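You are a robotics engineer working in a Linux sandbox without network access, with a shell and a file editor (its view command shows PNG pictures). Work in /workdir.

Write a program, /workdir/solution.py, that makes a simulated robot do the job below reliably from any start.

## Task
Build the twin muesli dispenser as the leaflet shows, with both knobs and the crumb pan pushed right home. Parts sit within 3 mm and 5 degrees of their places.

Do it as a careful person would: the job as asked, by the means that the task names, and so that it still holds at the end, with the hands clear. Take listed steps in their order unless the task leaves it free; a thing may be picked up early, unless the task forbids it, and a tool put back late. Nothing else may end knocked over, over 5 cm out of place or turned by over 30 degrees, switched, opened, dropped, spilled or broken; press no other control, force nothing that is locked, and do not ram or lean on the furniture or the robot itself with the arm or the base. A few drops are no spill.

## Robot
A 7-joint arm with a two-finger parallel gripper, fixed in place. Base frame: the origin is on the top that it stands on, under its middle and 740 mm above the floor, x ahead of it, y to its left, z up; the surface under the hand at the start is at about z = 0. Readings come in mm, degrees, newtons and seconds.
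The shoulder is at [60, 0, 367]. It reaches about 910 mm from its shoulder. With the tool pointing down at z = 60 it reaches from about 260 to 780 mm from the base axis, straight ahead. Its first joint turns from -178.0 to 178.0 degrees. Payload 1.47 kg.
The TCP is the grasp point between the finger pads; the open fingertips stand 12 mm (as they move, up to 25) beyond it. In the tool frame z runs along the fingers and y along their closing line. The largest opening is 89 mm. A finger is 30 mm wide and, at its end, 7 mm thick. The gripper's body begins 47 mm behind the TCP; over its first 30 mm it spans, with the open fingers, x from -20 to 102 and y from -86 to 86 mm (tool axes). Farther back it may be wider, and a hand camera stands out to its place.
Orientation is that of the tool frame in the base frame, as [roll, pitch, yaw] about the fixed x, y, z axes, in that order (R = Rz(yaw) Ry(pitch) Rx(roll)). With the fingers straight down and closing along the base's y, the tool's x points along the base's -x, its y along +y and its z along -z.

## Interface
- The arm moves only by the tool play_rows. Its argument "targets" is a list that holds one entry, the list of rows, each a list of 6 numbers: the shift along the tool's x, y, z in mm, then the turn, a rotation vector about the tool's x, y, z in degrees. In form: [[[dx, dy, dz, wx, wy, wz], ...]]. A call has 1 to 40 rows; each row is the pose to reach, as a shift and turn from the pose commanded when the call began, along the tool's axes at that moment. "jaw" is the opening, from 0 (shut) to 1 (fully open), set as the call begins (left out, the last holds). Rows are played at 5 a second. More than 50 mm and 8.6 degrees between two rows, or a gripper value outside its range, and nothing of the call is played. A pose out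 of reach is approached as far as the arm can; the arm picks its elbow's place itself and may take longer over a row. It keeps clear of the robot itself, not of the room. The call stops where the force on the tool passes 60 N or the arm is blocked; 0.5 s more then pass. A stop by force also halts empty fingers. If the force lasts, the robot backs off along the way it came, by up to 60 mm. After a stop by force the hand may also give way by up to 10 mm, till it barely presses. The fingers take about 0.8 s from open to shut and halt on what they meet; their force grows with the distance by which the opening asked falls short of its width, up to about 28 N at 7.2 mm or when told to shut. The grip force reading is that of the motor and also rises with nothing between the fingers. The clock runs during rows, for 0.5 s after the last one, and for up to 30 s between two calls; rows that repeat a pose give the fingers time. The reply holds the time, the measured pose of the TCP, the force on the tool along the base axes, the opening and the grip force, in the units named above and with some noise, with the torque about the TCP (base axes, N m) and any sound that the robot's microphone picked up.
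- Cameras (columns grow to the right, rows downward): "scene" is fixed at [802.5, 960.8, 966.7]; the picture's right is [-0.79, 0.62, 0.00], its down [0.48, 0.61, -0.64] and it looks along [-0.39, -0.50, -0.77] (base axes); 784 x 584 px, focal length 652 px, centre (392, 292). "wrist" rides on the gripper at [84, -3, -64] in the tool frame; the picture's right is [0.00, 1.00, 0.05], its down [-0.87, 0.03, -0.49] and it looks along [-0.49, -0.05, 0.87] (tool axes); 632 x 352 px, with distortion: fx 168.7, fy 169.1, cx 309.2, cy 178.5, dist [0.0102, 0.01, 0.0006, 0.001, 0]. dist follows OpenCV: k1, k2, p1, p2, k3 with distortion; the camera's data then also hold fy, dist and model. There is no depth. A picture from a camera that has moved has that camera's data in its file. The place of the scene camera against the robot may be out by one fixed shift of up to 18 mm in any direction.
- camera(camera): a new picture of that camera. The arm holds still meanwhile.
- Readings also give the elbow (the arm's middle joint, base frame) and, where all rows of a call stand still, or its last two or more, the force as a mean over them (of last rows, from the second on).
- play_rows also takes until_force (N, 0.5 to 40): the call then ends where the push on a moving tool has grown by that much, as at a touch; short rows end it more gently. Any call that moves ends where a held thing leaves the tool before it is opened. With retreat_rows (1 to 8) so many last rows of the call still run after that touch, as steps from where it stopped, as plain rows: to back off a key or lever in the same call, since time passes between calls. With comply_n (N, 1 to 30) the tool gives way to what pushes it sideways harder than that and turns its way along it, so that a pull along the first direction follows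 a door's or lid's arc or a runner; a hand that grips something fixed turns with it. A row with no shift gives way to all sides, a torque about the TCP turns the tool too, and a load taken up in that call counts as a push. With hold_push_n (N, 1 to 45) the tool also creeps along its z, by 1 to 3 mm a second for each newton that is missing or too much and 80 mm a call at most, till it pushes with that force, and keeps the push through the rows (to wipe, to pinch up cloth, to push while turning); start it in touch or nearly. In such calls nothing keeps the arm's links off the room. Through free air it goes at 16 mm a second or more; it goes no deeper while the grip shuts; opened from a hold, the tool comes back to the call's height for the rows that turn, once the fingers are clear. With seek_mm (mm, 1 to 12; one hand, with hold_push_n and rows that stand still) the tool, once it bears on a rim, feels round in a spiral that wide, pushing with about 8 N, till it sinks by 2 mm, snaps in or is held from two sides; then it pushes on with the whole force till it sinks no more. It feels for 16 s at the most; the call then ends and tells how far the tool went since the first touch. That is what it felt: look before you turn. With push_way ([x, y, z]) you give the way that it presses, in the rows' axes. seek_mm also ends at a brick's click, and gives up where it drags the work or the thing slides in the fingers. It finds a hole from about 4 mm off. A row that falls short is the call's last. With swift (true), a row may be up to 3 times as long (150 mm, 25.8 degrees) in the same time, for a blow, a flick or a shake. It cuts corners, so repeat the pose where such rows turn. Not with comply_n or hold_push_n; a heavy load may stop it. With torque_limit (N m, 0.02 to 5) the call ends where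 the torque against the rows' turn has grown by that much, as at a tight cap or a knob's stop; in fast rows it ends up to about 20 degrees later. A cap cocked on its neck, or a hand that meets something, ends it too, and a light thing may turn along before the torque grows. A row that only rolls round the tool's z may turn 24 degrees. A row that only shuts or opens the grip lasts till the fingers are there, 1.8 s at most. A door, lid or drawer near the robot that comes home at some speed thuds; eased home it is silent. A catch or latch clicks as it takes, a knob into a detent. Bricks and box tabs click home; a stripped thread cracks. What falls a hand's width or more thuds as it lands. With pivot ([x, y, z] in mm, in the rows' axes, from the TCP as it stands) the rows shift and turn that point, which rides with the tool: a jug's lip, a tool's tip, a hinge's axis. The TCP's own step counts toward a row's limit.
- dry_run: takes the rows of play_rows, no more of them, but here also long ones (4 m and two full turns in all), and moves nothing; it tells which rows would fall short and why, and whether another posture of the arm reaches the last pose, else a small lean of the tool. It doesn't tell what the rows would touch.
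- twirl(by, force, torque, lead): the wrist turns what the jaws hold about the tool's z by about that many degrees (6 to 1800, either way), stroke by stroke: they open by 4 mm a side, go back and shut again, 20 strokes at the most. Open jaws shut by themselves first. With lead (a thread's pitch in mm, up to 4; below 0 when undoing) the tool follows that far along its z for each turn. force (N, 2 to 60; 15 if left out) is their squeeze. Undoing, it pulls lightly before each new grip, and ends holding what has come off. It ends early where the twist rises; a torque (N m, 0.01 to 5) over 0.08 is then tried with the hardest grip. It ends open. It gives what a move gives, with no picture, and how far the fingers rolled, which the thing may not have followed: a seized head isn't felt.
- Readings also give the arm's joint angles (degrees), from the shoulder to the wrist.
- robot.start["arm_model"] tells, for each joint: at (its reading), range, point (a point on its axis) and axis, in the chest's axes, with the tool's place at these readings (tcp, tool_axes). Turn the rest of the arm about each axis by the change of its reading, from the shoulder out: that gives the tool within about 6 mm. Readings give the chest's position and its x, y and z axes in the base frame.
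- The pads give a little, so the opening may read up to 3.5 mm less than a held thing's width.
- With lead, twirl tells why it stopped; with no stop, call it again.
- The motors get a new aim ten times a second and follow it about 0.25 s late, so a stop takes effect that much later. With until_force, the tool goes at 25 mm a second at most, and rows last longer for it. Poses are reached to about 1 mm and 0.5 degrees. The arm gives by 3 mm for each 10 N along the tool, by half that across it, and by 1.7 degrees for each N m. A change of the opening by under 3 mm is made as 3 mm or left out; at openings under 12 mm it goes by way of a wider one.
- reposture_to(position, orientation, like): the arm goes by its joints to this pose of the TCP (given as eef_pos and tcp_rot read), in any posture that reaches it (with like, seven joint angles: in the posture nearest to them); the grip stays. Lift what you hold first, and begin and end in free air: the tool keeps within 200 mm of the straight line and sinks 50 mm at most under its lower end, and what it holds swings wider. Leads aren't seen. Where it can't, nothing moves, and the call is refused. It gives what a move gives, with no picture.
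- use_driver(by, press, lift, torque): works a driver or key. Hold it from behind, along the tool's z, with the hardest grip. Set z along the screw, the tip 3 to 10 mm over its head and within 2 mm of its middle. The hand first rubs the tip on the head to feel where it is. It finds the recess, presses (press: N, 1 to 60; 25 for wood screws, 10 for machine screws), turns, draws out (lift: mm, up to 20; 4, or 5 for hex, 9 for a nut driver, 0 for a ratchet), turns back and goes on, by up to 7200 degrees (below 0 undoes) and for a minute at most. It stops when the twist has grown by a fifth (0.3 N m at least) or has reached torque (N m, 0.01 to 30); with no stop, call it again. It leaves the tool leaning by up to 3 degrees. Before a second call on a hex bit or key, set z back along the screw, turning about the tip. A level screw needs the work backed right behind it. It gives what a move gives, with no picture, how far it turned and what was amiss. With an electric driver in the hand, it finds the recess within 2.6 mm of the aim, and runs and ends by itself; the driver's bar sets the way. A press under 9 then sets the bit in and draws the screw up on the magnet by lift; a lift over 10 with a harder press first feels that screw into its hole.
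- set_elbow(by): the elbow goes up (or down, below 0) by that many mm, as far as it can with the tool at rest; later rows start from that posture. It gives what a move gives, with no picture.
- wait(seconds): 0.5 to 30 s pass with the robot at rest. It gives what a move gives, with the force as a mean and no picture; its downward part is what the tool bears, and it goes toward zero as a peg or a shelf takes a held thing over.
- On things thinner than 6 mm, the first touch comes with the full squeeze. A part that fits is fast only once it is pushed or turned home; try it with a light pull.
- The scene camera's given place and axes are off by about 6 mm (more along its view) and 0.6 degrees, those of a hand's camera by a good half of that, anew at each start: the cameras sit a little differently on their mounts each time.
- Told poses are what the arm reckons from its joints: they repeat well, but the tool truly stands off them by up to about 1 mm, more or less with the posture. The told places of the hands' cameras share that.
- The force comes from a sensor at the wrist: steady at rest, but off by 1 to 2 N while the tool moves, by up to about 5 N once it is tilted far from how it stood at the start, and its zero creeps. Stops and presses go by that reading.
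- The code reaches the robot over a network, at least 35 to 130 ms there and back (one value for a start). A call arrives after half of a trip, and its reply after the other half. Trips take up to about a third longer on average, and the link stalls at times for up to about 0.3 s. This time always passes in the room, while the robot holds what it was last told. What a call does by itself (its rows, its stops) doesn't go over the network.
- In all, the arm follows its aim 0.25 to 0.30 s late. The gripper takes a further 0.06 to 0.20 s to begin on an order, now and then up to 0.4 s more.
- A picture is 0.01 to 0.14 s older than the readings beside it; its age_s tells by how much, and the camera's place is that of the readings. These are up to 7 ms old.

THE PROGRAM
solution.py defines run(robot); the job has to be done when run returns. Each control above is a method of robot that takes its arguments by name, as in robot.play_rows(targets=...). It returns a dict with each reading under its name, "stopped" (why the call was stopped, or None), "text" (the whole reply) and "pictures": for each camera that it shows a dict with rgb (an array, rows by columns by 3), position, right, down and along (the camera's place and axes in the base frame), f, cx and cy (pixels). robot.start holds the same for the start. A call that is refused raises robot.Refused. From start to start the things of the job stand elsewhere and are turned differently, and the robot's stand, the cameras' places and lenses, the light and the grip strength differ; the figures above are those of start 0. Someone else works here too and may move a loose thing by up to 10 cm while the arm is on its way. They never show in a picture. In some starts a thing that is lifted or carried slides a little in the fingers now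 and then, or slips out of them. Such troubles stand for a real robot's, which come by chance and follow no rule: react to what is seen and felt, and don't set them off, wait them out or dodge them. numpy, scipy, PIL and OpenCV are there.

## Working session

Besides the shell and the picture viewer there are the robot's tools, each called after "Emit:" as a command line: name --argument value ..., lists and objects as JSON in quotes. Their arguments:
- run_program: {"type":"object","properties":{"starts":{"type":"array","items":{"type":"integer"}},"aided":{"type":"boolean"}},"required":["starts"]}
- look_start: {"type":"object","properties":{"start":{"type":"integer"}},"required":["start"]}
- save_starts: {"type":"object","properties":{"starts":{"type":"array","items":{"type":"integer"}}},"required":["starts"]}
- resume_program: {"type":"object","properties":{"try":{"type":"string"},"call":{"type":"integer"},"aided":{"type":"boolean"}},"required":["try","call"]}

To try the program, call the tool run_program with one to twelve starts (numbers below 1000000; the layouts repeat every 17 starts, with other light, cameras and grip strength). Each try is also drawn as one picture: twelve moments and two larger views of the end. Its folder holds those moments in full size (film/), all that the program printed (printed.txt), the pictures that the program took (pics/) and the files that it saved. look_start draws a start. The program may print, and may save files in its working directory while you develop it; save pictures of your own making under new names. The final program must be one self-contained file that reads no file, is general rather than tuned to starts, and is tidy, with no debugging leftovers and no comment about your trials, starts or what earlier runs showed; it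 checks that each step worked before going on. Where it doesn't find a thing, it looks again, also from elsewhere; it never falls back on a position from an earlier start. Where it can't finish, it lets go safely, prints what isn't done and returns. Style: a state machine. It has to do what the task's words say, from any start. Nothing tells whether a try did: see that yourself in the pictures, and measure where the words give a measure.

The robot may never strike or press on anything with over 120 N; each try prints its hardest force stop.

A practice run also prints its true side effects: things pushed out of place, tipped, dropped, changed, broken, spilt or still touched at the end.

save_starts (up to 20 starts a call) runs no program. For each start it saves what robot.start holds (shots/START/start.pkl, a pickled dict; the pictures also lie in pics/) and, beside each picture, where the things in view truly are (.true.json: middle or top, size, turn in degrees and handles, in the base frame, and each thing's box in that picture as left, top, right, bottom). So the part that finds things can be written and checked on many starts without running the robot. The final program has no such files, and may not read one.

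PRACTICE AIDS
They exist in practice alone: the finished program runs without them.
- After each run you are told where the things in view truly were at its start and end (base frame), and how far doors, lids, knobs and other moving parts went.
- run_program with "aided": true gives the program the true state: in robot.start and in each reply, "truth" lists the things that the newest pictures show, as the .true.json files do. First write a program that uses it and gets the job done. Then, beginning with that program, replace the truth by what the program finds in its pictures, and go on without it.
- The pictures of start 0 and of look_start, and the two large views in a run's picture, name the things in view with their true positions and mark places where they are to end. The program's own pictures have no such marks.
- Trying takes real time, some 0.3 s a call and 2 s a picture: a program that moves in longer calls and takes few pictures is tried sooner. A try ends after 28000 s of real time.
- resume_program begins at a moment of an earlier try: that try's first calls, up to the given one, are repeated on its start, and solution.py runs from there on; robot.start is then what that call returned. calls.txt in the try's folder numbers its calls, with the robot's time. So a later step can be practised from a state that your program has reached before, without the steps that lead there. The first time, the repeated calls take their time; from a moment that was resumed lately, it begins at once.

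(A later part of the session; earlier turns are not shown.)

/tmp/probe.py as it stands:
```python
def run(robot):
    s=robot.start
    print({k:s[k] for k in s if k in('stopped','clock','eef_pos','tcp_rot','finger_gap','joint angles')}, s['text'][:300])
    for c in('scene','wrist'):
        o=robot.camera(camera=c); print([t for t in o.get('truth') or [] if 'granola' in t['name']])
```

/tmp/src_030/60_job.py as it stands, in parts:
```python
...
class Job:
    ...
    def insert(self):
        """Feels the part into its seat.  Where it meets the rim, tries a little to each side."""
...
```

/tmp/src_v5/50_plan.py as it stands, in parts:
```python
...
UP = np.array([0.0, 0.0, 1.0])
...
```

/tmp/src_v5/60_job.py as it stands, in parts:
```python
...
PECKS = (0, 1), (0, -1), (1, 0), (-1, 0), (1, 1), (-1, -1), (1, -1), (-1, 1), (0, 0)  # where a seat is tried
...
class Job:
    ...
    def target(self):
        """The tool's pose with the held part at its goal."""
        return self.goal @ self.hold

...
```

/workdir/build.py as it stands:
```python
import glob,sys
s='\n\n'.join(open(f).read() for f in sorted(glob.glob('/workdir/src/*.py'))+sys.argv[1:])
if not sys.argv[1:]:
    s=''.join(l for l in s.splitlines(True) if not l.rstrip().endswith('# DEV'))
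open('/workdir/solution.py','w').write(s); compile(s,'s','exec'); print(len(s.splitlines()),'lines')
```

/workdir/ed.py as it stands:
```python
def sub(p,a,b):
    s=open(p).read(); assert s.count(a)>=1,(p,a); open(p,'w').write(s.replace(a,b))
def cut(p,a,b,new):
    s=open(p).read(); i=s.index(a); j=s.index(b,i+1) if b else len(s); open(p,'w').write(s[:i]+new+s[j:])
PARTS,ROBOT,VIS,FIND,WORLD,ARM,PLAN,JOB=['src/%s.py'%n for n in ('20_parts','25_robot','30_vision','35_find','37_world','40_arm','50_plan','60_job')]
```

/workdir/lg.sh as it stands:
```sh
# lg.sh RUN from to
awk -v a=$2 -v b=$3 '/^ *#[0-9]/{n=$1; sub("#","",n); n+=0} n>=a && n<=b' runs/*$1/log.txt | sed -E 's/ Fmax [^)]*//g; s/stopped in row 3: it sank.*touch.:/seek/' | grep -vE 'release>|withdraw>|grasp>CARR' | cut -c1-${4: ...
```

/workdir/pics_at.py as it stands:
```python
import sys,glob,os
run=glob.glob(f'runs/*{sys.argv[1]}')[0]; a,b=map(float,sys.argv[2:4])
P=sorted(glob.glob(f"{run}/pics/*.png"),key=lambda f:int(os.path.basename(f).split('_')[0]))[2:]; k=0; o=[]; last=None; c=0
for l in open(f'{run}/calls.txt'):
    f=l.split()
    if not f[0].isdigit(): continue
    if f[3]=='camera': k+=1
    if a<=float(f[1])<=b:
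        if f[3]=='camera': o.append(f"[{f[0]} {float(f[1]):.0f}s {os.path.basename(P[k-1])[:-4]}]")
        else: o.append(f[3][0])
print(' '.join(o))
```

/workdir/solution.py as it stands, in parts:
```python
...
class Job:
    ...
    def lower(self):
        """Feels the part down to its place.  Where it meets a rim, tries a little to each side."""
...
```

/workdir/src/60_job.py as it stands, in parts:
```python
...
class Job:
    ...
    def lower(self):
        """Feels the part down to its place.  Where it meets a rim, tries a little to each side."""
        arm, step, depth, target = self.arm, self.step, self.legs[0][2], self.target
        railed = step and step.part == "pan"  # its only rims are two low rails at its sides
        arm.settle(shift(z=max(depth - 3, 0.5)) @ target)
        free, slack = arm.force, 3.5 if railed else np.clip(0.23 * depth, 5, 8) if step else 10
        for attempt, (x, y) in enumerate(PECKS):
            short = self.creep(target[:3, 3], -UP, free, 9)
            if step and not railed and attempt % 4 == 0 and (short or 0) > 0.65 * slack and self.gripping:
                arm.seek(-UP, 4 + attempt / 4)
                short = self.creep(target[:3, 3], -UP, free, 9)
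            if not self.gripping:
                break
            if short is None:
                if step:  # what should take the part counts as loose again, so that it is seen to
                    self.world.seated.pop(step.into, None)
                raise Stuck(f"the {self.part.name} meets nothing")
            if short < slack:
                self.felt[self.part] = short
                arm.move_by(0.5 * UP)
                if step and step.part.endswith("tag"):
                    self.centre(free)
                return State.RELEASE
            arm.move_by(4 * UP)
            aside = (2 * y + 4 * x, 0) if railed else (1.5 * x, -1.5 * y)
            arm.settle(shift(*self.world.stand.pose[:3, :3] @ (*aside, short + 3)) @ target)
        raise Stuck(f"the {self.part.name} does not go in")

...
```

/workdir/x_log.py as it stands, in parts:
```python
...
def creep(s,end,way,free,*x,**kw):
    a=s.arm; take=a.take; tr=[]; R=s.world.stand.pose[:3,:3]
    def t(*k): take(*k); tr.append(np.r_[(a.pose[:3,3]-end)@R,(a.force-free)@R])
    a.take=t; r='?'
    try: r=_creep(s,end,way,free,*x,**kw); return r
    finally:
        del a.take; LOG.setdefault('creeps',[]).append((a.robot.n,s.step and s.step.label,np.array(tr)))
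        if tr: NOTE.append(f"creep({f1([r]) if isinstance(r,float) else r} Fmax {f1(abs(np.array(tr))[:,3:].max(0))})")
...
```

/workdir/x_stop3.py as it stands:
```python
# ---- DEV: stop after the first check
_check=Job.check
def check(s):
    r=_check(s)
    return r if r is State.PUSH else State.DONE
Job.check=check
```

View /workdir/v/a.png

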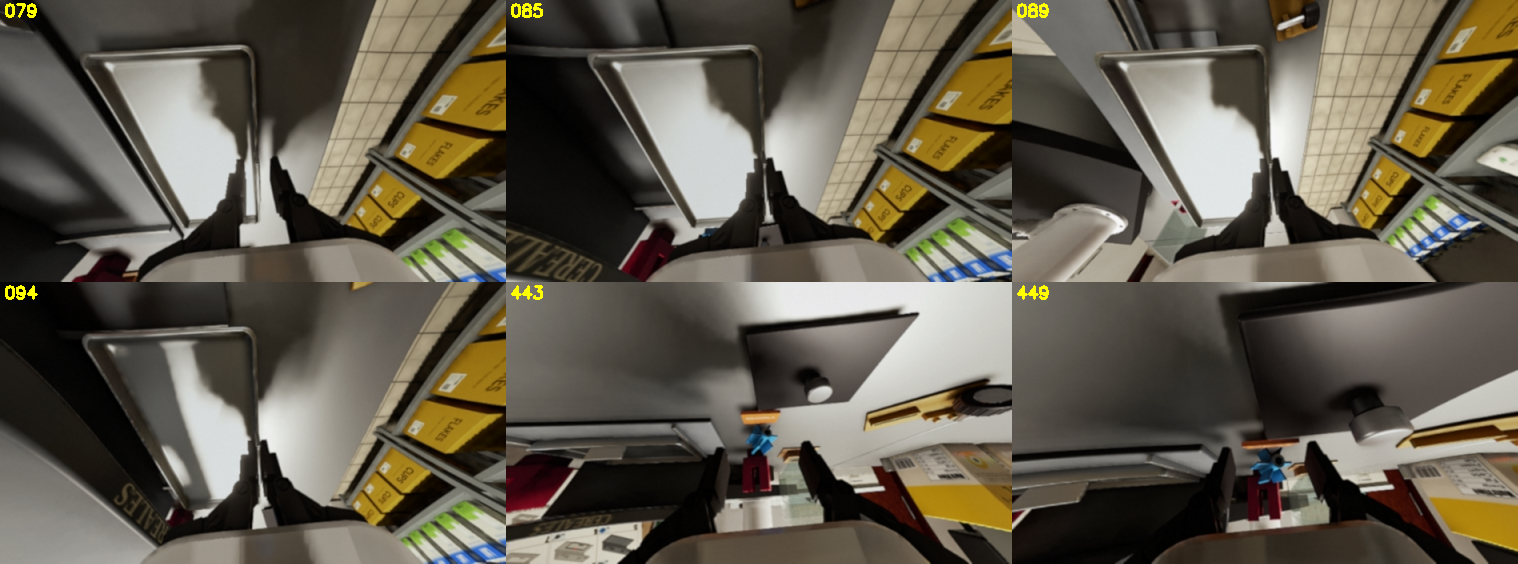

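```bash
cd /workdir && cp solution.py /tmp/probe.py; python3 build.py
```

```text
2520 lines
```

```bash
cd /workdir && cat > /tmp/e.py <<'E'
import sys; sys.path.insert(0,'/workdir')
from ed import *
sub(JOB,"""        for attempt, (x, y) in enumerate(PECKS):
            short = self.creep(target[:3, 3], -UP, free, 9)
""","""        past = 9 + max(0, (target - self.goal @ self.first_hold)[2, 3])  # it may only seem to have slid
        for attempt, (x, y) in enumerate(PECKS):
            short = self.creep(target[:3, 3], -UP, free, past)
""")
sub(JOB,"""                short = self.creep(target[:3, 3], -UP, free, 9)
""","""                short = self.creep(target[:3, 3], -UP, free, past)
""")
E
python3 /tmp/e.py && python3 build.py x_log.py x_stop3.py
```

```text
2647 lines
```

Emit:
run_program --starts '[155,153]' --aided true

```text
start 155: the program ran to its end; ended at 202 s after 119 calls; force stops 0; side effects: none; picture: runs/068_start155/film.png
truly, at the start (base frame, mm): crumb pan middle [302.0, 413.0, 16.0], turned 124.0 degrees; muesli tag middle [227.0, 635.0, 26.0], turned -48.0 degrees; chute middle [236.0, 115.0, 44.0], turned 133.0 degrees; paddle wheel middle [329.0, 169.0, 18.0], turned 107.0 degrees; portion knob middle [537.0, -15.0, 20.0], turned 166.0 degrees; hopper middle [270.0, 2.0, 79.0], turned -58.0 degrees; hopper lid middle [448.0, 197.0, 15.0], turned 131.0 degrees; granola tag middle [475.0, 15.0, 26.0], turned -21.0 degrees; chute middle [22.0, 480.0, 44.0], turned -62.0 degrees; paddle wheel middle [112.0, 603.0, 18.0], turned 139.0 degrees; portion knob middle [274.0, 591.0, 20.0], turned 138.0 degrees; hopper middle [-45.0, 632.0, 70.0], turned 139.0 degrees; hopper lid middle [99.0, 753.0, 15.0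], turned -86.0 degrees; dispenser stand middle [172.0, 335.0, 65.0], turned 123.0 degrees; leaflet middle [-234.0, 476.0, 135.0], turned 123.0 degrees; hopper holder middle [-104.0, 594.0, 10.0], turned -46.0 degrees
truly, at the end (base frame, mm): crumb pan middle [168.0, 332.0, 26.0], turned 123.0 degrees; muesli tag middle [227.0, 635.0, 26.0], turned -48.0 degrees; chute middle [236.0, 115.0, 44.0], turned 133.0 degrees; paddle wheel middle [329.0, 169.0, 18.0], turned 107.0 degrees; portion knob middle [537.0, -15.0, 20.0], turned 166.0 degrees; hopper middle [270.0, 2.0, 79.0], turned -58.0 degrees; hopper lid middle [448.0, 197.0, 15.0], turned 131.0 degrees; granola tag middle [475.0, 15.0, 26.0], turned -21.0 degrees; chute middle [22.0, 480.0, 44.0], turned -62.0 degrees; paddle wheel middle [112.0, 603.0, 18.0], turned 139.0 degrees; portion knob middle [274.0, 591.0, 20.0], turned 138.0 degrees; hopper middle [-45.0, 632.0, 70.0], turned 139.0 degrees; hopper lid middle [99.0, 753.0, 15.0], turned -86.0 degrees; dispenser stand middle [172.0, 335.0, 65.0], turned 123.0 degrees; parts rest middle [248.0, 617.0, 10.0], turned 138.0 degrees; hopper holder middle [270.0, 2.0, 10.0], turned 122.0 degrees
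END mem 561

start 153: the program ran to its end; ended at 207 s after 127 calls; force stops 0; side effects: none; picture: runs/068_start153/film.png
truly, at the start (base frame, mm): crumb pan middle [487.0, 317.0, 18.0], turned 94.0 degrees; muesli tag middle [508.0, 535.0, 29.0], turned -99.0 degrees; chute middle [187.0, 66.0, 48.0], turned 81.0 degrees; paddle wheel middle [311.0, 96.0, 20.0], turned 88.0 degrees; portion knob middle [404.0, -4.0, 22.0], turned -13.0 degrees; hopper middle [279.0, -138.0, 76.0], turned 178.0 degrees; hopper lid middle [491.0, 124.0, 16.0], turned -84.0 degrees; granola tag middle [454.0, -48.0, 29.0], turned 166.0 degrees; chute middle [152.0, 374.0, 48.0], turned -112.0 degrees; paddle wheel middle [370.0, 565.0, 20.0], turned 113.0 degrees; portion knob middle [471.0, 473.0, 22.0], turned 86.0 degrees; hopper middle [364.0, 784.0, 76.0], turned 178.0 degrees; hopper lid middle [526.0, 645.0, 16.0], turned 0.0 degrees; dispenser stand middle [300.0, 313.0, 70.0], turned 84.0 degrees; leaflet middle [52.0, 719.0, 133.0], turned 82.0 degrees
truly, at the end (base frame, mm): crumb pan middle [295.0, 314.0, 28.0], turned 84.0 degrees; muesli tag middle [508.0, 535.0, 29.0], turned -99.0 degrees; chute middle [187.0, 66.0, 48.0], turned 81.0 degrees; paddle wheel middle [311.0, 96.0, 20.0], turned 88.0 degrees; portion knob middle [404.0, -4.0, 22.0], turned -13.0 degrees; hopper middle [279.0, -138.0, 76.0], turned 178.0 degrees; hopper lid middle [491.0, 124.0, 16.0], turned -84.0 degrees; granola tag middle [454.0, -48.0, 29.0], turned 166.0 degrees; chute middle [152.0, 374.0, 48.0], turned -112.0 degrees; paddle wheel middle [370.0, 565.0, 20.0], turned 113.0 degrees; portion knob middle [471.0, 473.0, 22.0], turned 86.0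 degrees; hopper middle [364.0, 784.0, 76.0], turned 178.0 degrees; hopper lid middle [526.0, 645.0, 16.0], turned 0.0 degrees; dispenser stand middle [300.0, 313.0, 70.0], turned 84.0 degrees; parts rest middle [476.0, 512.0, 11.0], turned 86.0 degrees; parts rest middle [442.0, -15.0, 11.0], turned -13.0 degrees
END mem 606
```

```bash
cd /workdir && python3 build.py; for r in runs/068_*; do echo $r; grep -A40 "== crumb pan" $r/log.txt | grep -E "approach>|carry>|lower>|check>|push>|END" | sed -E 's/ Fmax [^)]*//g' | cut -c1-200; done; cat src/30_vision.py | sed -n 95,210p; grep -n "^def match" -B1 -A30 src/35_find.py
```

```text
2521 lines
runs/068_start153
#73 approach>GRAS  pan[-0.6,-0.2,0|59] pan[0.1,0,-0.2|65] pan[0.1,-0.1,-0.1|61]
#83 carry>LOWE  held[0,-0.9,0.4|49] stand[0.4,0.4,-0.2|61] held[0,0.1,0.1|50] stand[0.1,-0.2,0.1|65] stand[0,0,0|37]
#97 lower>RELE  creep(0.2)
#124 push>CHEC  stand[-0.1,1.1,-0.1|51] creep(2.3)
#126 check>CHOO  stand[-0.4,-0.7,0|68] seated[1,-2.2,1.2,-0.2,-0.3,-0.5|55]
END mem 606
runs/068_start155
#67 approach>GRAS  pan[-1.8,-0.3,0.3|70] pan[-0.2,0.1,0.2|67] pan[-0.1,0.3,-0.1|62]
#77 carry>LOWE  held[0,-1.3,0|54] stand[-0.1,0.7,-0.3|61] held[0,6.1,0|54] stand[-0.1,-0.6,0.3|64] stand[0,0,0|42]
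#88 lower>RELE  creep(1.3)
#116 push>CHEC  stand[-0.1,0.5,0.2|53] creep(0.5)
#118 check>CHOO  stand[0.4,0.2,-0.4|65] seated[-0.8,-1.2,1.7,2,-0.1,0.1|59]
END mem 561

    def hue_near(self, name, points):
        """How well the best patch close to each point has this colour, from 0 to 1."""
        patches = cv2.dilate(cv2.blur(self.hue(name), (5, 5)), np.ones((15, 15), np.uint8))
        return sample(patches, self.project(points)[0]) / 255

    def lines(self):
        """For each slant, how clearly an edge runs that way through each pixel (0 to 255)."""
        x, y = np.meshgrid(*[np.arange(-4.0, 5)] * 2)
        slopes = []
        for angle in np.arange(self.SLANTS) * np.pi / self.SLANTS:
            along, across = x * np.cos(angle) + y * np.sin(angle), y * np.cos(angle) - x * np.sin(angle)
            kernel = across * np.exp(-along**2 / 8 - across**2 / 0.9)
            slope = cv2.filter2D(self.tone, -1, kernel / np.sum(kernel * across))
            slopes.append(np.sqrt(cv2.transform(slope * slope, np.ones((1, 3)))))
        steepest = np.max(slopes, 0)
        grain = np.clip(3 * np.percentile(steepest[::4, ::4], 35), 1.5, 4)
        noise = np.maximum(grain, 2 * cv2.erode(steepest, np.ones((9, 9), np.uint8)))  # shadows fade slowly
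        return np.array([
            255 * slope**2 / (slope**2 + noise**2) * (slope > 0.88 * steepest)
            * (slope > 0.75 * cv2.dilate(slope, np.ones((3, 3), np.uint8))) for slope in slopes], np.uint8)

    def near_lines(self):
        """The same, widened by some pixels and less what mere clutter would give."""
        wide = [cv2.GaussianBlur(cv2.dilate(lines, np.ones((3, 3), np.uint8)), (0, 0), 1.3)
                for lines in self.lines]
        return np.array([(lines - 0.6 * cv2.blur(lines, (21, 21))) / 2 for lines in wide], np.int8)

    def cells(self, columns, rows, right, down):
        """The flat indices into `lines` for edges that run (right, down) at these pixels."""
        slants = cv2.phase(right, down).reshape(right.shape) * np.float32(self.SLANTS / np.pi) + 0.5
        width, height = self.extent
        index = slants.astype(np.int32) % self.SLANTS * height + np.clip(rows + 0.5, 0, height - 1).astype(np.int32)
        return index * width + np.clip(columns + 0.5, 0, width - 1).astype(np.int32)

    def edge_strength(self, pixels, normals):
        """How clearly an edge runs through or right beside each pixel, from 0 to 1."""
        columns, rows = np.moveaxis(pixels + np.multiply.outer((-0.6, 0, 0.6), normals), -1, 0)
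        return self.lines.take(self.cells(columns, rows, -normals[:, 1], normals[:, 0].copy())).max(0) / 255

    def glare(self, pixels):
        """How washed out the picture is around each pixel, from 0 to 1."""
        around = sample(self.rgb, pixels + np.array([[(-2, -2)], [(-2, 2)], [(2, -2)], [(2, 2)]]))
        return ramp(around.min((0, 2)), 225, 248)

    def without(self, things):
        """A copy in which the edges of these things count for little."""
        known = np.zeros(self.lines.shape, np.uint8)
        for thing in things:
            index, _, normals = self.edge_points(thing, things)
            if len(index):
                outline, share = thing.shape.outline, np.linspace(-0.5, 0.5, 15)[:, None, None]
                points = outline.points[index] + share * outline.ways[index] * outline.spans[index, None]
                columns, rows = np.moveaxis(self.project(thing.world(points))[0], -1, 0)
                known.put(self.cells(columns, rows, -normals[:, 1], normals[:, 0].copy()), 1)
        known |= np.roll(known, 1, 0) | np.roll(known, -1, 0)
        known = np.array([cv2.dilate(layer, np.ones((3, 3), np.uint8)) for layer in known], bool)
        rest = copy.copy(self)
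        rest.source = self
        rest.lines = np.where(known, np.minimum(self.lines, 70), self.lines)
        rest.near_lines = np.where(known, np.minimum(self.near_lines, 15), self.near_lines)
        return rest

    def nearest_edges(self, pixels, normals, reach):
        """Per pixel: how far along its normal the likeliest edge is, and how clear (0 to 1)."""
        across = np.arange(-np.ceil(reach) - 1.5, np.ceil(reach) + 1.6, 0.5)
        tangents = normals @ [[0, 1], [-1, 0]]
        grid = (pixels[:, None, None] + across[:, None, None] * normals[:, None, None]
                + np.arange(-3, 3.1, 1.5)[:, None] * tangents[:, None, None])
        profile = sample(self.tone, grid).mean(2)
        slope = length(profile[:, 2:] - profile[:, :-2])
        before, here, after = slope[:, :-2], slope[:, 1:-1], slope[:, 2:]
        offsets = across[2:-2] + 0.25 * (after - before) / np.maximum(2 * here - before - after, 1e-3)
        floor = np.maximum(3.0, 0.3 * cv2.dilate(slope, np.ones((1, 13), np.uint8))[:, 1:-1])
        clear = np.where((here >= before) & (here > after), here**2 / (here**2 + floor**2), 0)
        best = np.argmax(clear * np.exp(-(offsets / reach) ** 2), 1)
        rows = np.arange(len(pixels))
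        return np.clip(offsets[rows, best], -2 * reach, 2 * reach), clear[rows, best]


def fit_edges(pairs, others, apply, spreads, reaches):
    """Draws the edges of (thing, view) pairs onto those in the pictures.

    `apply(values)` sets the unknowns, `spreads` says how far each may be off,
    and `reaches` lists the search width in pixels for each round.
    """
    steps = np.diag(np.array(spreads, float))[np.flatnonzero(spreads)]
    amounts = np.zeros(len(steps))
    for reach in reaches:
        apply(amounts @ steps)
        matches, errors, weights = [], [], []
        for thing, view in pairs:
            index, pixels, normals = view.edge_points(thing, others)
            if len(index):
                offsets, clear = view.nearest_edges(pixels, normals, reach)
                matches.append((thing, view, index, pixels, normals))
                errors.append(offsets)
                weights.append(clear**2)
        if not matches:
            break
        errors, weights, columns = np.concatenate(errors), np.concatenate(weights), []
        weights /= max(1, weights.sum() / 40 / len(matches))  # points on one edge err alike
        for step in steps:
            apply(amounts @ steps + step * 1e-3)
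            columns.append(np.concatenate([
                np.sum((view.project(thing.world(thing.shape.outline.points[index]))[0] - pixels)
                       * normals, 1) for thing, view, index, pixels, normals in matches]) * 1e3)
        slopes, change = np.column_stack(columns), np.zeros(len(steps))
        for _ in range(4):
            robust = weights / (1 + ((errors - slopes @ change) / (0.4 * reach)) ** 2) ** 2
            change = np.linalg.solve(slopes.T * robust @ slopes + np.eye(len(steps)),
                                     slopes.T * robust @ errors - amounts)
        amounts = amounts + change
    apply(amounts @ steps)
40-
41:def match(thing, views, others, by_colour=True):
42-    """How well the pictures bear a thing out, from 0 to 1.  Its silhouette counts most."""
43-    edges, weights, colours = [[0]], [[8]], []
44-    for view in views:
45-        index, pixels, normals = view.edge_points(thing, others)
46-        if len(index):
47-            points = thing.shape.outline.points[index]
48-            edges.append(view.edge_strength(pixels, normals))
49-            inner = thing.body.hides(points, 2 * points - thing.local(view.eye))
50-            weights.append(np.where(inner, 0.35, 1) * (1 - 0.75 * view.glare(pixels)))
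51-        if thing.shape.hue and by_colour:
52-            points = thing.world(thing.shape.core)
53-            points = points[view.sees(points, [other for other in others if other is not thing])]
54-            hues = sample(view.hue(thing.shape.hue), view.project(points)[0]) / 255
55-            colours.append(hues.sum() / (len(points) + 5))
56-    # Glare washes colours out, so the best views decide.
57-    colour = ramp(np.mean(sorted(colours)[-3:]), -0.05, 0.28) if colours else 1
58-    return np.average(np.concatenate(edges), weights=np.concatenate(weights)) * colour
59-
60-
61-def lettering(tag, views, others):
62-    """How much paler a tag is along its writing than along the same strip of its lower half."""
63-    contrasts, weights = [0], [0.05]
64-    for view in views:
65-        facing = unit(tag.local(view.eye) - tag.body.middle)[1]
66-        strips = tag.world([(x, 2 * np.sign(facing), z) for z in (29.5, 15.5) for x in range(-16, 17, 2)])
67-        if view.sees(strips, others).all():
68-            upper, lower = np.log(sample(view.tone, view.project(strips)[0]).min(1)).reshape(2, -1)
69-            contrasts.append(np.percentile(upper - lower, 30))
70-            weights.append((facing * view.detail(tag.middle)) ** 2)
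71-    return np.average(contrasts, weights=weights)
```

```bash
cd /workdir && python3 build.py && awk 'length>120' solution.py | wc -l && grep -c DEV solution.py; cp solution.py solution_v6.py.txt && rm -rf /tmp/src_v6 && cp -r src /tmp/src_v6
```

```text
2521 lines
0
0
```

Emit:
run_program --starts '[156,157,158,159]'

```text
start 156: the program ran to its end; ended at 1186 s after 826 calls; force stops 0; side effects: none; picture: runs/069_start156/film.png
truly, at the start (base frame, mm): crumb pan middle [421.0, 220.0, 8.0], turned -73.0 degrees; muesli tag middle [401.0, 502.0, 19.0], turned -81.0 degrees; chute middle [201.0, -33.0, 37.0], turned 56.0 degrees; paddle wheel middle [324.0, -42.0, 11.0], turned 99.0 degrees; portion knob middle [528.0, -169.0, 12.0], turned -156.0 degrees; hopper middle [321.0, -186.0, 74.0], turned 132.0 degrees; hopper lid middle [498.0, 23.0, 7.0], turned -52.0 degrees; granola tag middle [470.0, -191.0, 19.0], turned 38.0 degrees; chute middle [71.0, 462.0, 37.0], turned -64.0 degrees; paddle wheel middle [367.0, 370.0, 11.0], turned 98.0 degrees; portion knob middle [409.0, 447.0, 12.0], turned 109.0 degrees; hopper middle [87.0, 658.0, 65.0], turned -44.0 degrees; hopper lid middle [320.0, 661.0, 7.0], turned 156.0 degrees; dispenser stand middle [252.0, 207.0, 59.0], turned 102.0 degrees
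truly, at the end (base frame, mm): crumb pan middle [247.0, 206.0, 18.0], turned 102.0 degrees; muesli tag middle [302.0, 87.0, 138.0], turned -78.0 degrees; chute middle [227.0, 271.0, 138.0], turned 102.0 degrees; paddle wheel middle [255.0, 139.0, 145.0], turned 102.0 degrees; portion knob middle [271.0, 142.0, 145.0], turned 102.0 degrees; hopper middle [257.0, 139.0, 246.0], turned 102.0 degrees; hopper lid middle [227.0, 270.0, 330.0], turned -78.0 degrees; granola tag middle [249.0, 337.0, 138.0], turned 102.0 degrees; chute middle [257.0, 139.0, 138.0], turned -78.0 degrees; paddle wheel middle [226.0, 270.0, 145.0], turned 102.0 degrees; portion knob middle [242.0, 273.0, 145.0], turned 102.0 degrees; hopper middle [227.0, 270.0, 246.0], turned -78.0 degrees; hopper lid middle [258.0, 140.0, 330.0], turned 102.0 degrees
The dispenser is built.

start 157: the program ran to its end; ended at 1399 s after 911 calls; force stops 0; side effects: none; picture: runs/069_start157/film.png
truly, at the start (base frame, mm): crumb pan middle [451.0, 376.0, 10.0], turned 75.0 degrees; muesli tag middle [319.0, -105.0, 20.0], turned -154.0 degrees; chute middle [119.0, 417.0, 38.0], turned 114.0 degrees; paddle wheel middle [217.0, 175.0, 12.0], turned 90.0 degrees; portion knob middle [479.0, 587.0, 14.0], turned -116.0 degrees; hopper middle [393.0, 12.0, 34.0], turned -99.0 degrees; hopper lid middle [460.0, 125.0, 9.0], turned 67.0 degrees; granola tag middle [446.0, 541.0, 20.0], turned -121.0 degrees; chute middle [279.0, 588.0, 38.0], turned 144.0 degrees; paddle wheel middle [365.0, 577.0, 12.0], turned 77.0 degrees; portion knob middle [390.0, -111.0, 14.0], turned -144.0 degrees; hopper middle [184.0, 693.0, 64.0], turned 178.0 degrees; hopper lid middle [490.0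, 696.0, 9.0], turned 12.0 degrees; dispenser stand middle [274.0, 382.0, 58.0], turned 84.0 degrees; hopper holder middle [215.0, 9.0, 4.0], turned 84.0 degrees
truly, at the end (base frame, mm): crumb pan middle [267.0, 383.0, 20.0], turned 84.0 degrees; muesli tag middle [283.0, 260.0, 133.0], turned -96.0 degrees; chute middle [256.0, 319.0, 133.0], turned 84.0 degrees; paddle wheel middle [254.0, 319.0, 140.0], turned -96.0 degrees; portion knob middle [283.0, 446.0, 140.0], turned 84.0 degrees; hopper middle [256.0, 319.0, 235.0], turned 84.0 degrees; hopper lid middle [256.0, 320.0, 315.0], turned 84.0 degrees; granola tag middle [306.0, 500.0, 133.0], turned -96.0 degrees; chute middle [269.0, 448.0, 133.0], turned -96.0 degrees; paddle wheel middle [268.0, 447.0, 140.0], turned 84.0 degrees; portion knob middle [270.0, 317.0, 140.0], turned 84.0 degrees; hopper middle [269.0, 448.0, 235.0], turned 84.0 degrees; hopper lid middle [268.0, 448.0, 315.0], turned -96.0 degrees; dispenser stand middle [272.0, 382.0, 58.0], turned 84.0 degrees
APPROACH: the pan is not where it was
The dispenser is built.

start 158: the program ran to its end; ended at 1107 s after 806 calls; force stops 0; side effects: none; picture: runs/069_start158/film.png
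truly, at the start (base frame, mm): crumb pan middle [417.0, -303.0, 17.0], turned 35.0 degrees; muesli tag middle [281.0, -413.0, 28.0], turned 39.0 degrees; chute middle [42.0, -213.0, 46.0], turned -15.0 degrees; paddle wheel middle [114.0, -275.0, 19.0], turned 71.0 degrees; portion knob middle [231.0, -445.0, 21.0], turned 30.0 degrees; hopper middle [-38.0, -331.0, 82.0], turned -154.0 degrees; hopper lid middle [28.0, -509.0, 16.0], turned -13.0 degrees; granola tag middle [650.0, -171.0, 28.0], turned -126.0 degrees; chute middle [313.0, 5.0, 46.0], turned -119.0 degrees; paddle wheel middle [537.0, -108.0, 19.0], turned 42.0 degrees; portion knob middle [602.0, -209.0, 21.0], turned 45.0 degrees; hopper middle [527.0, 93.0, 74.0], turned -67.0 degrees; hopper lid middle [807.0, -18.0, 16.0], turned 38.0 degrees; dispenser stand middle [318.0, -154.0, 68.0], turned 34.0 degrees; parts rest middle [265.0, -427.0, 11.0], turned 30.0 degrees
truly, at the end (base frame, mm): crumb pan middle [312.0, -149.0, 27.0], turned 33.0 degrees; muesli tag middle [221.0, -242.0, 146.0], turned 33.0 degrees; chute middle [254.0, -180.0, 147.0], turned 34.0 degrees; paddle wheel middle [365.0, -106.0, 153.0], turned -148.0 degrees; portion knob middle [261.0, -193.0, 153.0], turned 33.0 degrees; hopper middle [254.0, -180.0, 254.0], turned 34.0 degrees; hopper lid middle [365.0, -107.0, 337.0], turned -148.0 degrees; granola tag middle [435.0, -104.0, 146.0], turned -147.0 degrees; chute middle [366.0, -107.0, 147.0], turned -147.0 degrees; paddle wheel middle [252.0, -180.0, 153.0], turned 34.0 degrees; portion knob middle [374.0, -120.0, 153.0], turned 32.0 degrees; hopper middle [366.0, -108.0, 254.0], turned -148.0 degrees; hopper lid middle [254.0, -181.0, 337.0], turned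 34.0 degrees
The dispenser is built.

start 159: the program ran to its end; ended at 1169 s after 788 calls; force stops 0; side effects: none; picture: runs/069_start159/film.png
truly, at the start (base frame, mm): crumb pan middle [479.0, 184.0, 18.0], turned 90.0 degrees; muesli tag middle [527.0, -10.0, 29.0], turned -98.0 degrees; chute middle [209.0, -14.0, 49.0], turned 88.0 degrees; paddle wheel middle [337.0, -40.0, 20.0], turned 64.0 degrees; portion knob middle [477.0, -73.0, 22.0], turned 81.0 degrees; hopper middle [234.0, -163.0, 78.0], turned -60.0 degrees; hopper lid middle [468.0, 448.0, 16.0], turned -95.0 degrees; granola tag middle [451.0, -227.0, 29.0], turned -134.0 degrees; chute middle [136.0, 340.0, 49.0], turned -9.0 degrees; paddle wheel middle [347.0, 434.0, 20.0], turned 90.0 degrees; portion knob middle [381.0, -290.0, 22.0], turned 135.0 degrees; hopper middle [323.0, 690.0, 78.0], turned -76.0 degrees; hopper lid middle [465.0, 641.0, 16.0], turned 174.0 degrees; leaflet middle [25.0, 553.0, 123.0], turned 83.0 degrees; hopper holder middle [327.0, 543.0, 11.0], turned -80.0 degrees; dispenser stand middle [297.0, 198.0, 72.0], turned 84.0 degrees
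truly, at the end (base frame, mm): crumb pan middle [291.0, 197.0, 28.0], turned 84.0 degrees; muesli tag middle [309.0, 59.0, 157.0], turned -95.0 degrees; chute middle [279.0, 126.0, 157.0], turned 84.0 degrees; paddle wheel middle [277.0, 126.0, 165.0], turned 84.0 degrees; portion knob middle [310.0, 271.0, 164.0], turned 84.0 degrees; hopper middle [279.0, 125.0, 273.0], turned -96.0 degrees; hopper lid middle [280.0, 126.0, 363.0], turned 84.0 degrees; granola tag middle [335.0, 332.0, 157.0], turned -96.0 degrees; chute middle [294.0, 272.0, 157.0], turned -96.0 degrees; paddle wheel middle [292.0, 272.0, 165.0], turned 84.0 degrees; portion knob middle [295.0, 125.0, 164.0], turned 84.0 degrees; hopper middle [294.0, 272.0, 273.0], turned -96.0 degrees; hopper lid middle [295.0, 271.0, 363.0], turned -96.0 degrees
The dispenser is built.
```

```bash
cd /workdir && cmp solution.py solution_v6.py.txt && echo same; ls -d runs/07* 2>/dev/null; python3 judge.py <<'E'
156: S 252 207 59 102|pan 247 206 18 102|m 302 87 138 -78|c 227 271 138 102|w 255 139 145 102|k 271 142 145 102|h 257 139 246 102|l 227 270 330 -78|g 249 337 138 102|c 257 139 138 -78|w 226 270 145 102|k 242 273 145 102|h 227 270 246 -78|l 258 140 330 102
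157: s 272 382 58 84|pan 267 383 20 84|m 283 260 133 -96|c 256 319 133 84|w 254 319 140 -96|k 283 446 140 84|h 256 319 235 84|l 256 320 315 84|g 306 500 133 -96|c 269 448 133 -96|w 268 447 140 84|k 270 317 140 84|h 269 448 235 84|l 268 448 315 -96
158: S 318 -154 68 33|pan 312 -149 27 33|m 221 -242 146 33|c 254 -180 147 34|w 365 -106 153 -148|k 261 -193 153 33|h 254 -180 254 34|l 365 -107 337 -148|g 435 -104 146 -147|c 366 -107 147 -147|w 252 -180 153 34|k 374 -120 153 32|h 366 -108 254 -148|l 254 -181 337 34
159: S 297 198 72 84|pan 291 197 28 84|m 309 59 157 -95|c 279 126 157 84|w 277 126 165 84|k 310 271 164 84|h 279 125 273 -96|l 280 126 363 84|g 335 332 157 -96|c 294 272 157 -96|w 292 272 165 84|k 295 125 164 84|h 294 272 273 -96|l 295 271 363 -96
E
```

```text
same
156 13 parts, scale 1.000, worst 2.0 mm, worst turn 0: w[1.0, 1.7, 0.0] l[1.3, -1.4, 0.0]
157 13 parts, scale 0.948, worst 2.2 mm, worst turn 0: w[0.0, 2.2, 0.4]
158 13 parts, scale 0.993, worst 2.0 mm, worst turn 1: w[-0.5, 1.9, -0.4]
159 13 parts, scale 1.074, worst 2.0 mm, worst turn 1: w[-0.6, 1.8, 0.7]
```

Emit:
run_program --starts '[160,178,162,163]'

```text
start 160: the program ran to its end; ended at 1051 s after 740 calls; force stops 0; side effects: none; picture: runs/070_start160/film.png
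truly, at the start (base frame, mm): crumb pan middle [528.0, 56.0, 14.0], turned 76.0 degrees; muesli tag middle [549.0, 300.0, 24.0], turned 71.0 degrees; chute middle [208.0, -152.0, 42.0], turned 18.0 degrees; paddle wheel middle [338.0, -112.0, 17.0], turned 73.0 degrees; portion knob middle [410.0, -160.0, 18.0], turned 75.0 degrees; hopper middle [153.0, -251.0, 77.0], turned 81.0 degrees; hopper lid middle [344.0, -367.0, 13.0], turned -115.0 degrees; granola tag middle [458.0, -115.0, 24.0], turned 68.0 degrees; chute middle [297.0, 310.0, 42.0], turned -150.0 degrees; paddle wheel middle [404.0, 323.0, 17.0], turned 86.0 degrees; portion knob middle [515.0, 256.0, 18.0], turned 69.0 degrees; hopper middle [386.0, 561.0, 69.0], turned 70.0 degrees; hopper lid middle [549.0, 484.0, 13.0], turned 169.0 degrees; dispenser stand middle [332.0, 92.0, 63.0], turned 75.0 degrees; parts rest middle [421.0, -124.0, 8.0], turned 75.0 degrees
truly, at the end (base frame, mm): crumb pan middle [324.0, 93.0, 24.0], turned 75.0 degrees; muesli tag middle [319.0, -32.0, 139.0], turned 75.0 degrees; chute middle [302.0, 32.0, 139.0], turned 75.0 degrees; paddle wheel middle [334.0, 157.0, 146.0], turned -105.0 degrees; portion knob middle [349.0, 153.0, 145.0], turned 75.0 degrees; hopper middle [302.0, 32.0, 242.0], turned 75.0 degrees; hopper lid middle [302.0, 31.0, 323.0], turned -105.0 degrees; granola tag middle [382.0, 206.0, 139.0], turned 75.0 degrees; chute middle [336.0, 158.0, 139.0], turned -105.0 degrees; paddle wheel middle [300.0, 32.0, 146.0], turned 75.0 degrees; portion knob middle [316.0, 28.0, 145.0], turned 75.0 degrees; hopper middle [336.0, 158.0, 242.0], turned 74.0 degrees; hopper lid middle [335.0, 158.0, 323.0], turned -106.0 degrees; dispenser stand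 middle [328.0, 92.0, 63.0], turned 75.0 degrees
The dispenser is built.

start 178: the program ran to its end; ended at 1443 s after 975 calls; force stops 0; side effects: none; picture: runs/070_start178/film.png
truly, at the start (base frame, mm): crumb pan middle [598.0, -23.0, 10.0], turned 40.0 degrees; muesli tag middle [277.0, -396.0, 20.0], turned 11.0 degrees; chute middle [295.0, 153.0, 38.0], turned -62.0 degrees; paddle wheel middle [259.0, -75.0, 12.0], turned 25.0 degrees; portion knob middle [449.0, -245.0, 14.0], turned 79.0 degrees; hopper middle [144.0, -306.0, 65.0], turned -44.0 degrees; hopper lid middle [694.0, 140.0, 8.0], turned -129.0 degrees; granola tag middle [472.0, -189.0, 20.0], turned 78.0 degrees; chute middle [507.0, 397.0, 38.0], turned -161.0 degrees; paddle wheel middle [618.0, 289.0, 12.0], turned 35.0 degrees; portion knob middle [223.0, -397.0, 14.0], turned 12.0 degrees; hopper middle [634.0, 500.0, 34.0], turned -129.0 degrees; hopper lid middle [839.0, 296.0, 8.0], turned 81.0 degrees; parts rest middle [458.0, -208.0, 3.0], turned 79.0 degrees; dispenser stand middle [449.0, 90.0, 59.0], turned 53.0 degrees; hopper holder middle [218.0, -205.0, 3.0], turned 47.0 degrees
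truly, at the end (base frame, mm): crumb pan middle [445.0, 94.0, 20.0], turned 53.0 degrees; muesli tag middle [391.0, -23.0, 137.0], turned 54.0 degrees; chute middle [400.0, 43.0, 138.0], turned -127.0 degrees; paddle wheel middle [399.0, 44.0, 144.0], turned -127.0 degrees; portion knob middle [412.0, 34.0, 144.0], turned 53.0 degrees; hopper middle [479.0, 151.0, 243.0], turned -127.0 degrees; hopper lid middle [399.0, 42.0, 326.0], turned 53.0 degrees; granola tag middle [542.0, 178.0, 137.0], turned 53.0 degrees; chute middle [480.0, 151.0, 138.0], turned -127.0 degrees; paddle wheel middle [478.0, 151.0, 144.0], turned 53.0 degrees; portion knob middle [491.0, 142.0, 144.0], turned 53.0 degrees; hopper middle [399.0, 43.0, 243.0], turned -127.0 degrees; hopper lid middle [479.0, 150.0, 326.0], turned -127.0 degrees; dispenser stand middle [448.0, 91.0, 59.0], turned 53.0 degrees
APPROACH: the lid is not where it was
The dispenser is built.

start 162: the program ran to its end; ended at 1118 s after 791 calls; force stops 0; side effects: none; picture: runs/070_start162/film.png
truly, at the start (base frame, mm): crumb pan middle [559.0, 6.0, 17.0], turned 67.0 degrees; muesli tag middle [493.0, -138.0, 27.0], turned -130.0 degrees; chute middle [240.0, 60.0, 45.0], turned 62.0 degrees; paddle wheel middle [257.0, -65.0, 19.0], turned 61.0 degrees; portion knob middle [454.0, -183.0, 21.0], turned 58.0 degrees; hopper middle [104.0, -219.0, 81.0], turned -88.0 degrees; hopper lid middle [268.0, -374.0, 15.0], turned -129.0 degrees; granola tag middle [739.0, 192.0, 27.0], turned -122.0 degrees; chute middle [323.0, 212.0, 45.0], turned -150.0 degrees; paddle wheel middle [570.0, 260.0, 19.0], turned 71.0 degrees; portion knob middle [677.0, 150.0, 21.0], turned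 72.0 degrees; hopper middle [430.0, 347.0, 72.0], turned -123.0 degrees; hopper lid middle [786.0, 394.0, 15.0], turned -166.0 degrees; dispenser stand middle [404.0, 87.0, 66.0], turned 59.0 degrees; hopper holder middle [581.0, 370.0, 11.0], turned 65.0 degrees; parts rest middle [701.0, 180.0, 11.0], turned 70.0 degrees
truly, at the end (base frame, mm): crumb pan middle [400.0, 90.0, 27.0], turned 59.0 degrees; muesli tag middle [359.0, -32.0, 143.0], turned -121.0 degrees; chute middle [360.0, 35.0, 143.0], turned 59.0 degrees; paddle wheel middle [427.0, 149.0, 150.0], turned -121.0 degrees; portion knob middle [441.0, 141.0, 150.0], turned 59.0 degrees; hopper middle [360.0, 36.0, 248.0], turned -121.0 degrees; hopper lid middle [428.0, 149.0, 329.0], turned -121.0 degrees; granola tag middle [488.0, 182.0, 143.0], turned -121.0 degrees; chute middle [429.0, 149.0, 143.0], turned -121.0 degrees; paddle wheel middle [360.0, 37.0, 150.0], turned 59.0 degrees; portion knob middle [373.0, 29.0, 150.0], turned 59.0 degrees; hopper middle [429.0, 149.0, 248.0], turned -121.0 degrees; hopper lid middle [359.0, 36.0, 329.0], turned 59.0 degrees; dispenser stand middle [404.0, 87.0, 66.0], turned 59.0 degrees
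The dispenser is built.

start 163: the program ran to its end; ended at 1600 s after 987 calls; force stops 0; side effects: none; picture: runs/070_start163/film.png
truly, at the start (base frame, mm): crumb pan middle [448.0, -126.0, 18.0], turned 63.0 degrees; muesli tag middle [621.0, 38.0, 29.0], turned -145.0 degrees; chute middle [138.0, -219.0, 48.0], turned 0.0 degrees; paddle wheel middle [229.0, -226.0, 20.0], turned 67.0 degrees; portion knob middle [547.0, 227.0, 22.0], turned -4.0 degrees; hopper middle [17.0, -271.0, 85.0], turned 72.0 degrees; hopper lid middle [234.0, -406.0, 16.0], turned -7.0 degrees; granola tag middle [614.0, 212.0, 29.0], turned 177.0 degrees; chute middle [350.0, 258.0, 48.0], turned -27.0 degrees; paddle wheel middle [496.0, 154.0, 20.0], turned 37.0 degrees; portion knob middle [537.0, 24.0, 22.0], turned 55.0 degrees; hopper middle [446.0, 408.0, 76.0], turned 163.0 degrees; hopper lid middle [330.0, -283.0, 16.0], turned -119.0 degrees; dispenser stand middle [295.0, -21.0, 70.0], turned 60.0 degrees; parts rest middle [577.0, 40.0, 11.0], turned 45.0 degrees
truly, at the end (base frame, mm): crumb pan middle [288.0, -17.0, 28.0], turned 60.0 degrees; muesli tag middle [250.0, -145.0, 152.0], turned -120.0 degrees; chute middle [138.0, -219.0, 48.0], turned 0.0 degrees; paddle wheel middle [229.0, -226.0, 20.0], turned 67.0 degrees; portion knob middle [547.0, 227.0, 22.0], turned -4.0 degrees; hopper middle [17.0, -271.0, 85.0], turned 72.0 degrees; hopper lid middle [234.0, -406.0, 16.0], turned -7.0 degrees; granola tag middle [389.0, 151.0, 1.0], turned -114.0 degrees; chute middle [473.0, -146.0, 48.0], turned 0.0 degrees; paddle wheel middle [464.0, -44.0, 20.0], turned 44.0 degrees; portion knob middle [490.0, 125.0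, 16.0], turned -135.0 degrees; hopper middle [446.0, 408.0, 76.0], turned 163.0 degrees; hopper lid middle [330.0, -283.0, 16.0], turned -119.0 degrees; parts rest middle [586.0, 222.0, 11.0], turned -4.0 degrees; parts rest middle [577.0, 40.0, 11.0], turned 45.0 degrees; hopper holder middle [466.0, 302.0, 11.0], turned -120.0 degrees
the granola tag does not sit right
GRASP: the fingers did not close on the granola tag
GRASP: the fingers did not close on the granola tag
APPROACH: the granola tag is gone
CARRY: the stand or the part has shifted
the granola tag does not sit right
APPROACH: the granola tag is not where it was
Not fitted: granola tag, left chute, right chute, left wheel, right wheel, left knob, right knob, left hopper, right hopper, left lid, right lid
```

```bash
cd /workdir && python3 judge.py <<'E'
160: s 328 92 63 75|pan 324 93 24 75|m 319 -32 139 75|c 302 32 139 75|w 334 157 146 -105|k 349 153 145 75|h 302 32 242 75|l 302 31 323 -105|g 382 206 139 75|c 336 158 139 -105|w 300 32 146 75|k 316 28 145 75|h 336 158 242 74|l 335 158 323 -106
178: s 448 91 59 53|pan 445 94 20 53|m 391 -23 137 54|c 400 43 138 -127|w 399 44 144 -127|k 412 34 144 53|h 479 151 243 -127|l 399 42 326 53|g 542 178 137 53|c 480 151 138 -127|w 478 151 144 53|k 491 142 144 53|h 399 43 243 -127|l 479 150 326 -127
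162: s 404 87 66 59|pan 400 90 27 59|m 359 -32 143 -121|c 360 35 143 59|w 427 149 150 -121|k 441 141 150 59|h 360 36 248 -121|l 428 149 329 -121|g 488 182 143 -121|c 429 149 143 -121|w 360 37 150 59|k 373 29 150 59|h 429 149 248 -121|l 359 36 329 59
E
python3 pics_at.py 070_start163 290 1600 | sed -E 's/_wrist/w/g; s/_scene/s/g; s/p p/pp/g; s/p p/pp/g; s/\[[0-9]+ [0-9]+s ([0-9]+w)\]/\1/g; s/ r / /g; s/ r / /g' | cut -c1-5000
```

```text
160 13 parts, scale 0.959, worst 2.1 mm, worst turn 1: w[0.1, 2.0, 0.5]
178 13 parts, scale 0.985, worst 2.1 mm, worst turn 1: w[-0.9, 1.8, 0.3]
162 13 parts, scale 0.970, worst 3.0 mm, worst turn 0: w[-1.0, 2.7, 0.5] l[-0.5, 1.9, 0.0] w[0.4, 2.0, 0.5] l[-0.9, 2.4, 0.0]
r p 178w [154 297s 179s] p 181w [157 303s 182s] ppppp 188w ppp 195w [170 322s 196s] p 198w [173 325s 199s] ppppppppppppppppppppppppppppppp 232w pppppppppppppppppp 253w p 255w p 257w [229 387s 258s] p 262w [234 393s 263s] p 265w ppppp 271w ppp 278w [249 417s 279s] p 281w [252 421s 282s] pppppppppppppppppppppppppppppppppppppppppppppppppppppppppppppppppppppppp 358w p 360w p 362w [330 524s 363s] 365w 368w [336 529s 369s] p 372w [340 534s 373s] p 375w ppppp 381w [349 544s 382s] pppp p 390w [358 559s 391s] p 393w [361 562s 394s] pp 397w [365 567s 398s] pppp p 406w [374 582s 407s] p 409w [377 585s 410s] ppppp 416w [384 593s 417s] ppp 424w 427w r 434w 436w 439w 442w [409 640s 443s] 445w 447w 449w 451w [418 648s 452s] 455w 457w [424 678s 458s] r p 466w [433 702s 467s] p 469w ppppp 475w pppppp 484w [451 733s 485s] p 488w [455 737s 489s] p 491w [458 742s 492s] pppppppppppppppppppppppppppppppppppppp 532w pppppppppppppppppppppppppppppppppppp 570w pppppppppppppppppppppppppppppppppppp 608w pppppppppppppppppppppppppppppppppppppp 648w pppppppppppppppppppppppppppppppppppppp 687w p 689w p 691w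 [654 962s 692s] 695w 697w [660 970s 698s] p 701w [664 975s 702s] p 706w [669 1013s 707s] p 709w ppppp 715w ppp 721w [684 1036s 722s] p 724w [687 1045s 725s] ppppppppppppppppppp 745w p 747w [710 1070s 748s] p p 752w [715 1106s 753s] p 755w ppppp 761w [724 1119s 762s] ppp 767w [730 1127s 768s] p 770w [733 1132s 771s] ppppppppppppppppp 789w p 791w [754 1154s 792s] p p 796w [759 1191s 797s] p 799w pppp 804w ppp 809w [772 1210s 810s] p 812w [775 1213s 813s] pppppppppppppppppp 832w p 834w [797 1238s 835s] p p 839w [802 1272s 840s] p 842w ppp 846w [809 1283s 847s] ppp 852w [815 1292s 853s] p 855w [818 1295s 856s] ppppppppppppppppppp 876w p 878w [841 1319s 879s] p p 885w [848 1359s 886s] p 888w ppppp 894w ppp 901w [864 1385s 902s] p 904w [867 1391s 905s] ppppppppppppppppppp 925w p 927w [890 1416s 928s] p p 932w [895 1451s 933s] p 935w ppppp 941w ppp 946w [909 1471s 947s] p 949w [912 1475s 950s] ppppppppppppppppppp 970w p 972w [935 1500s 973s] p r p 980w [943 1540s 981s] p 983w ppppp 989w ppp 996w [959 1564s 997s] p 999w [962 1571s 1000s] ppppppppppppppppppp 1020w p 1022w [985 1596s 1023s] p
```

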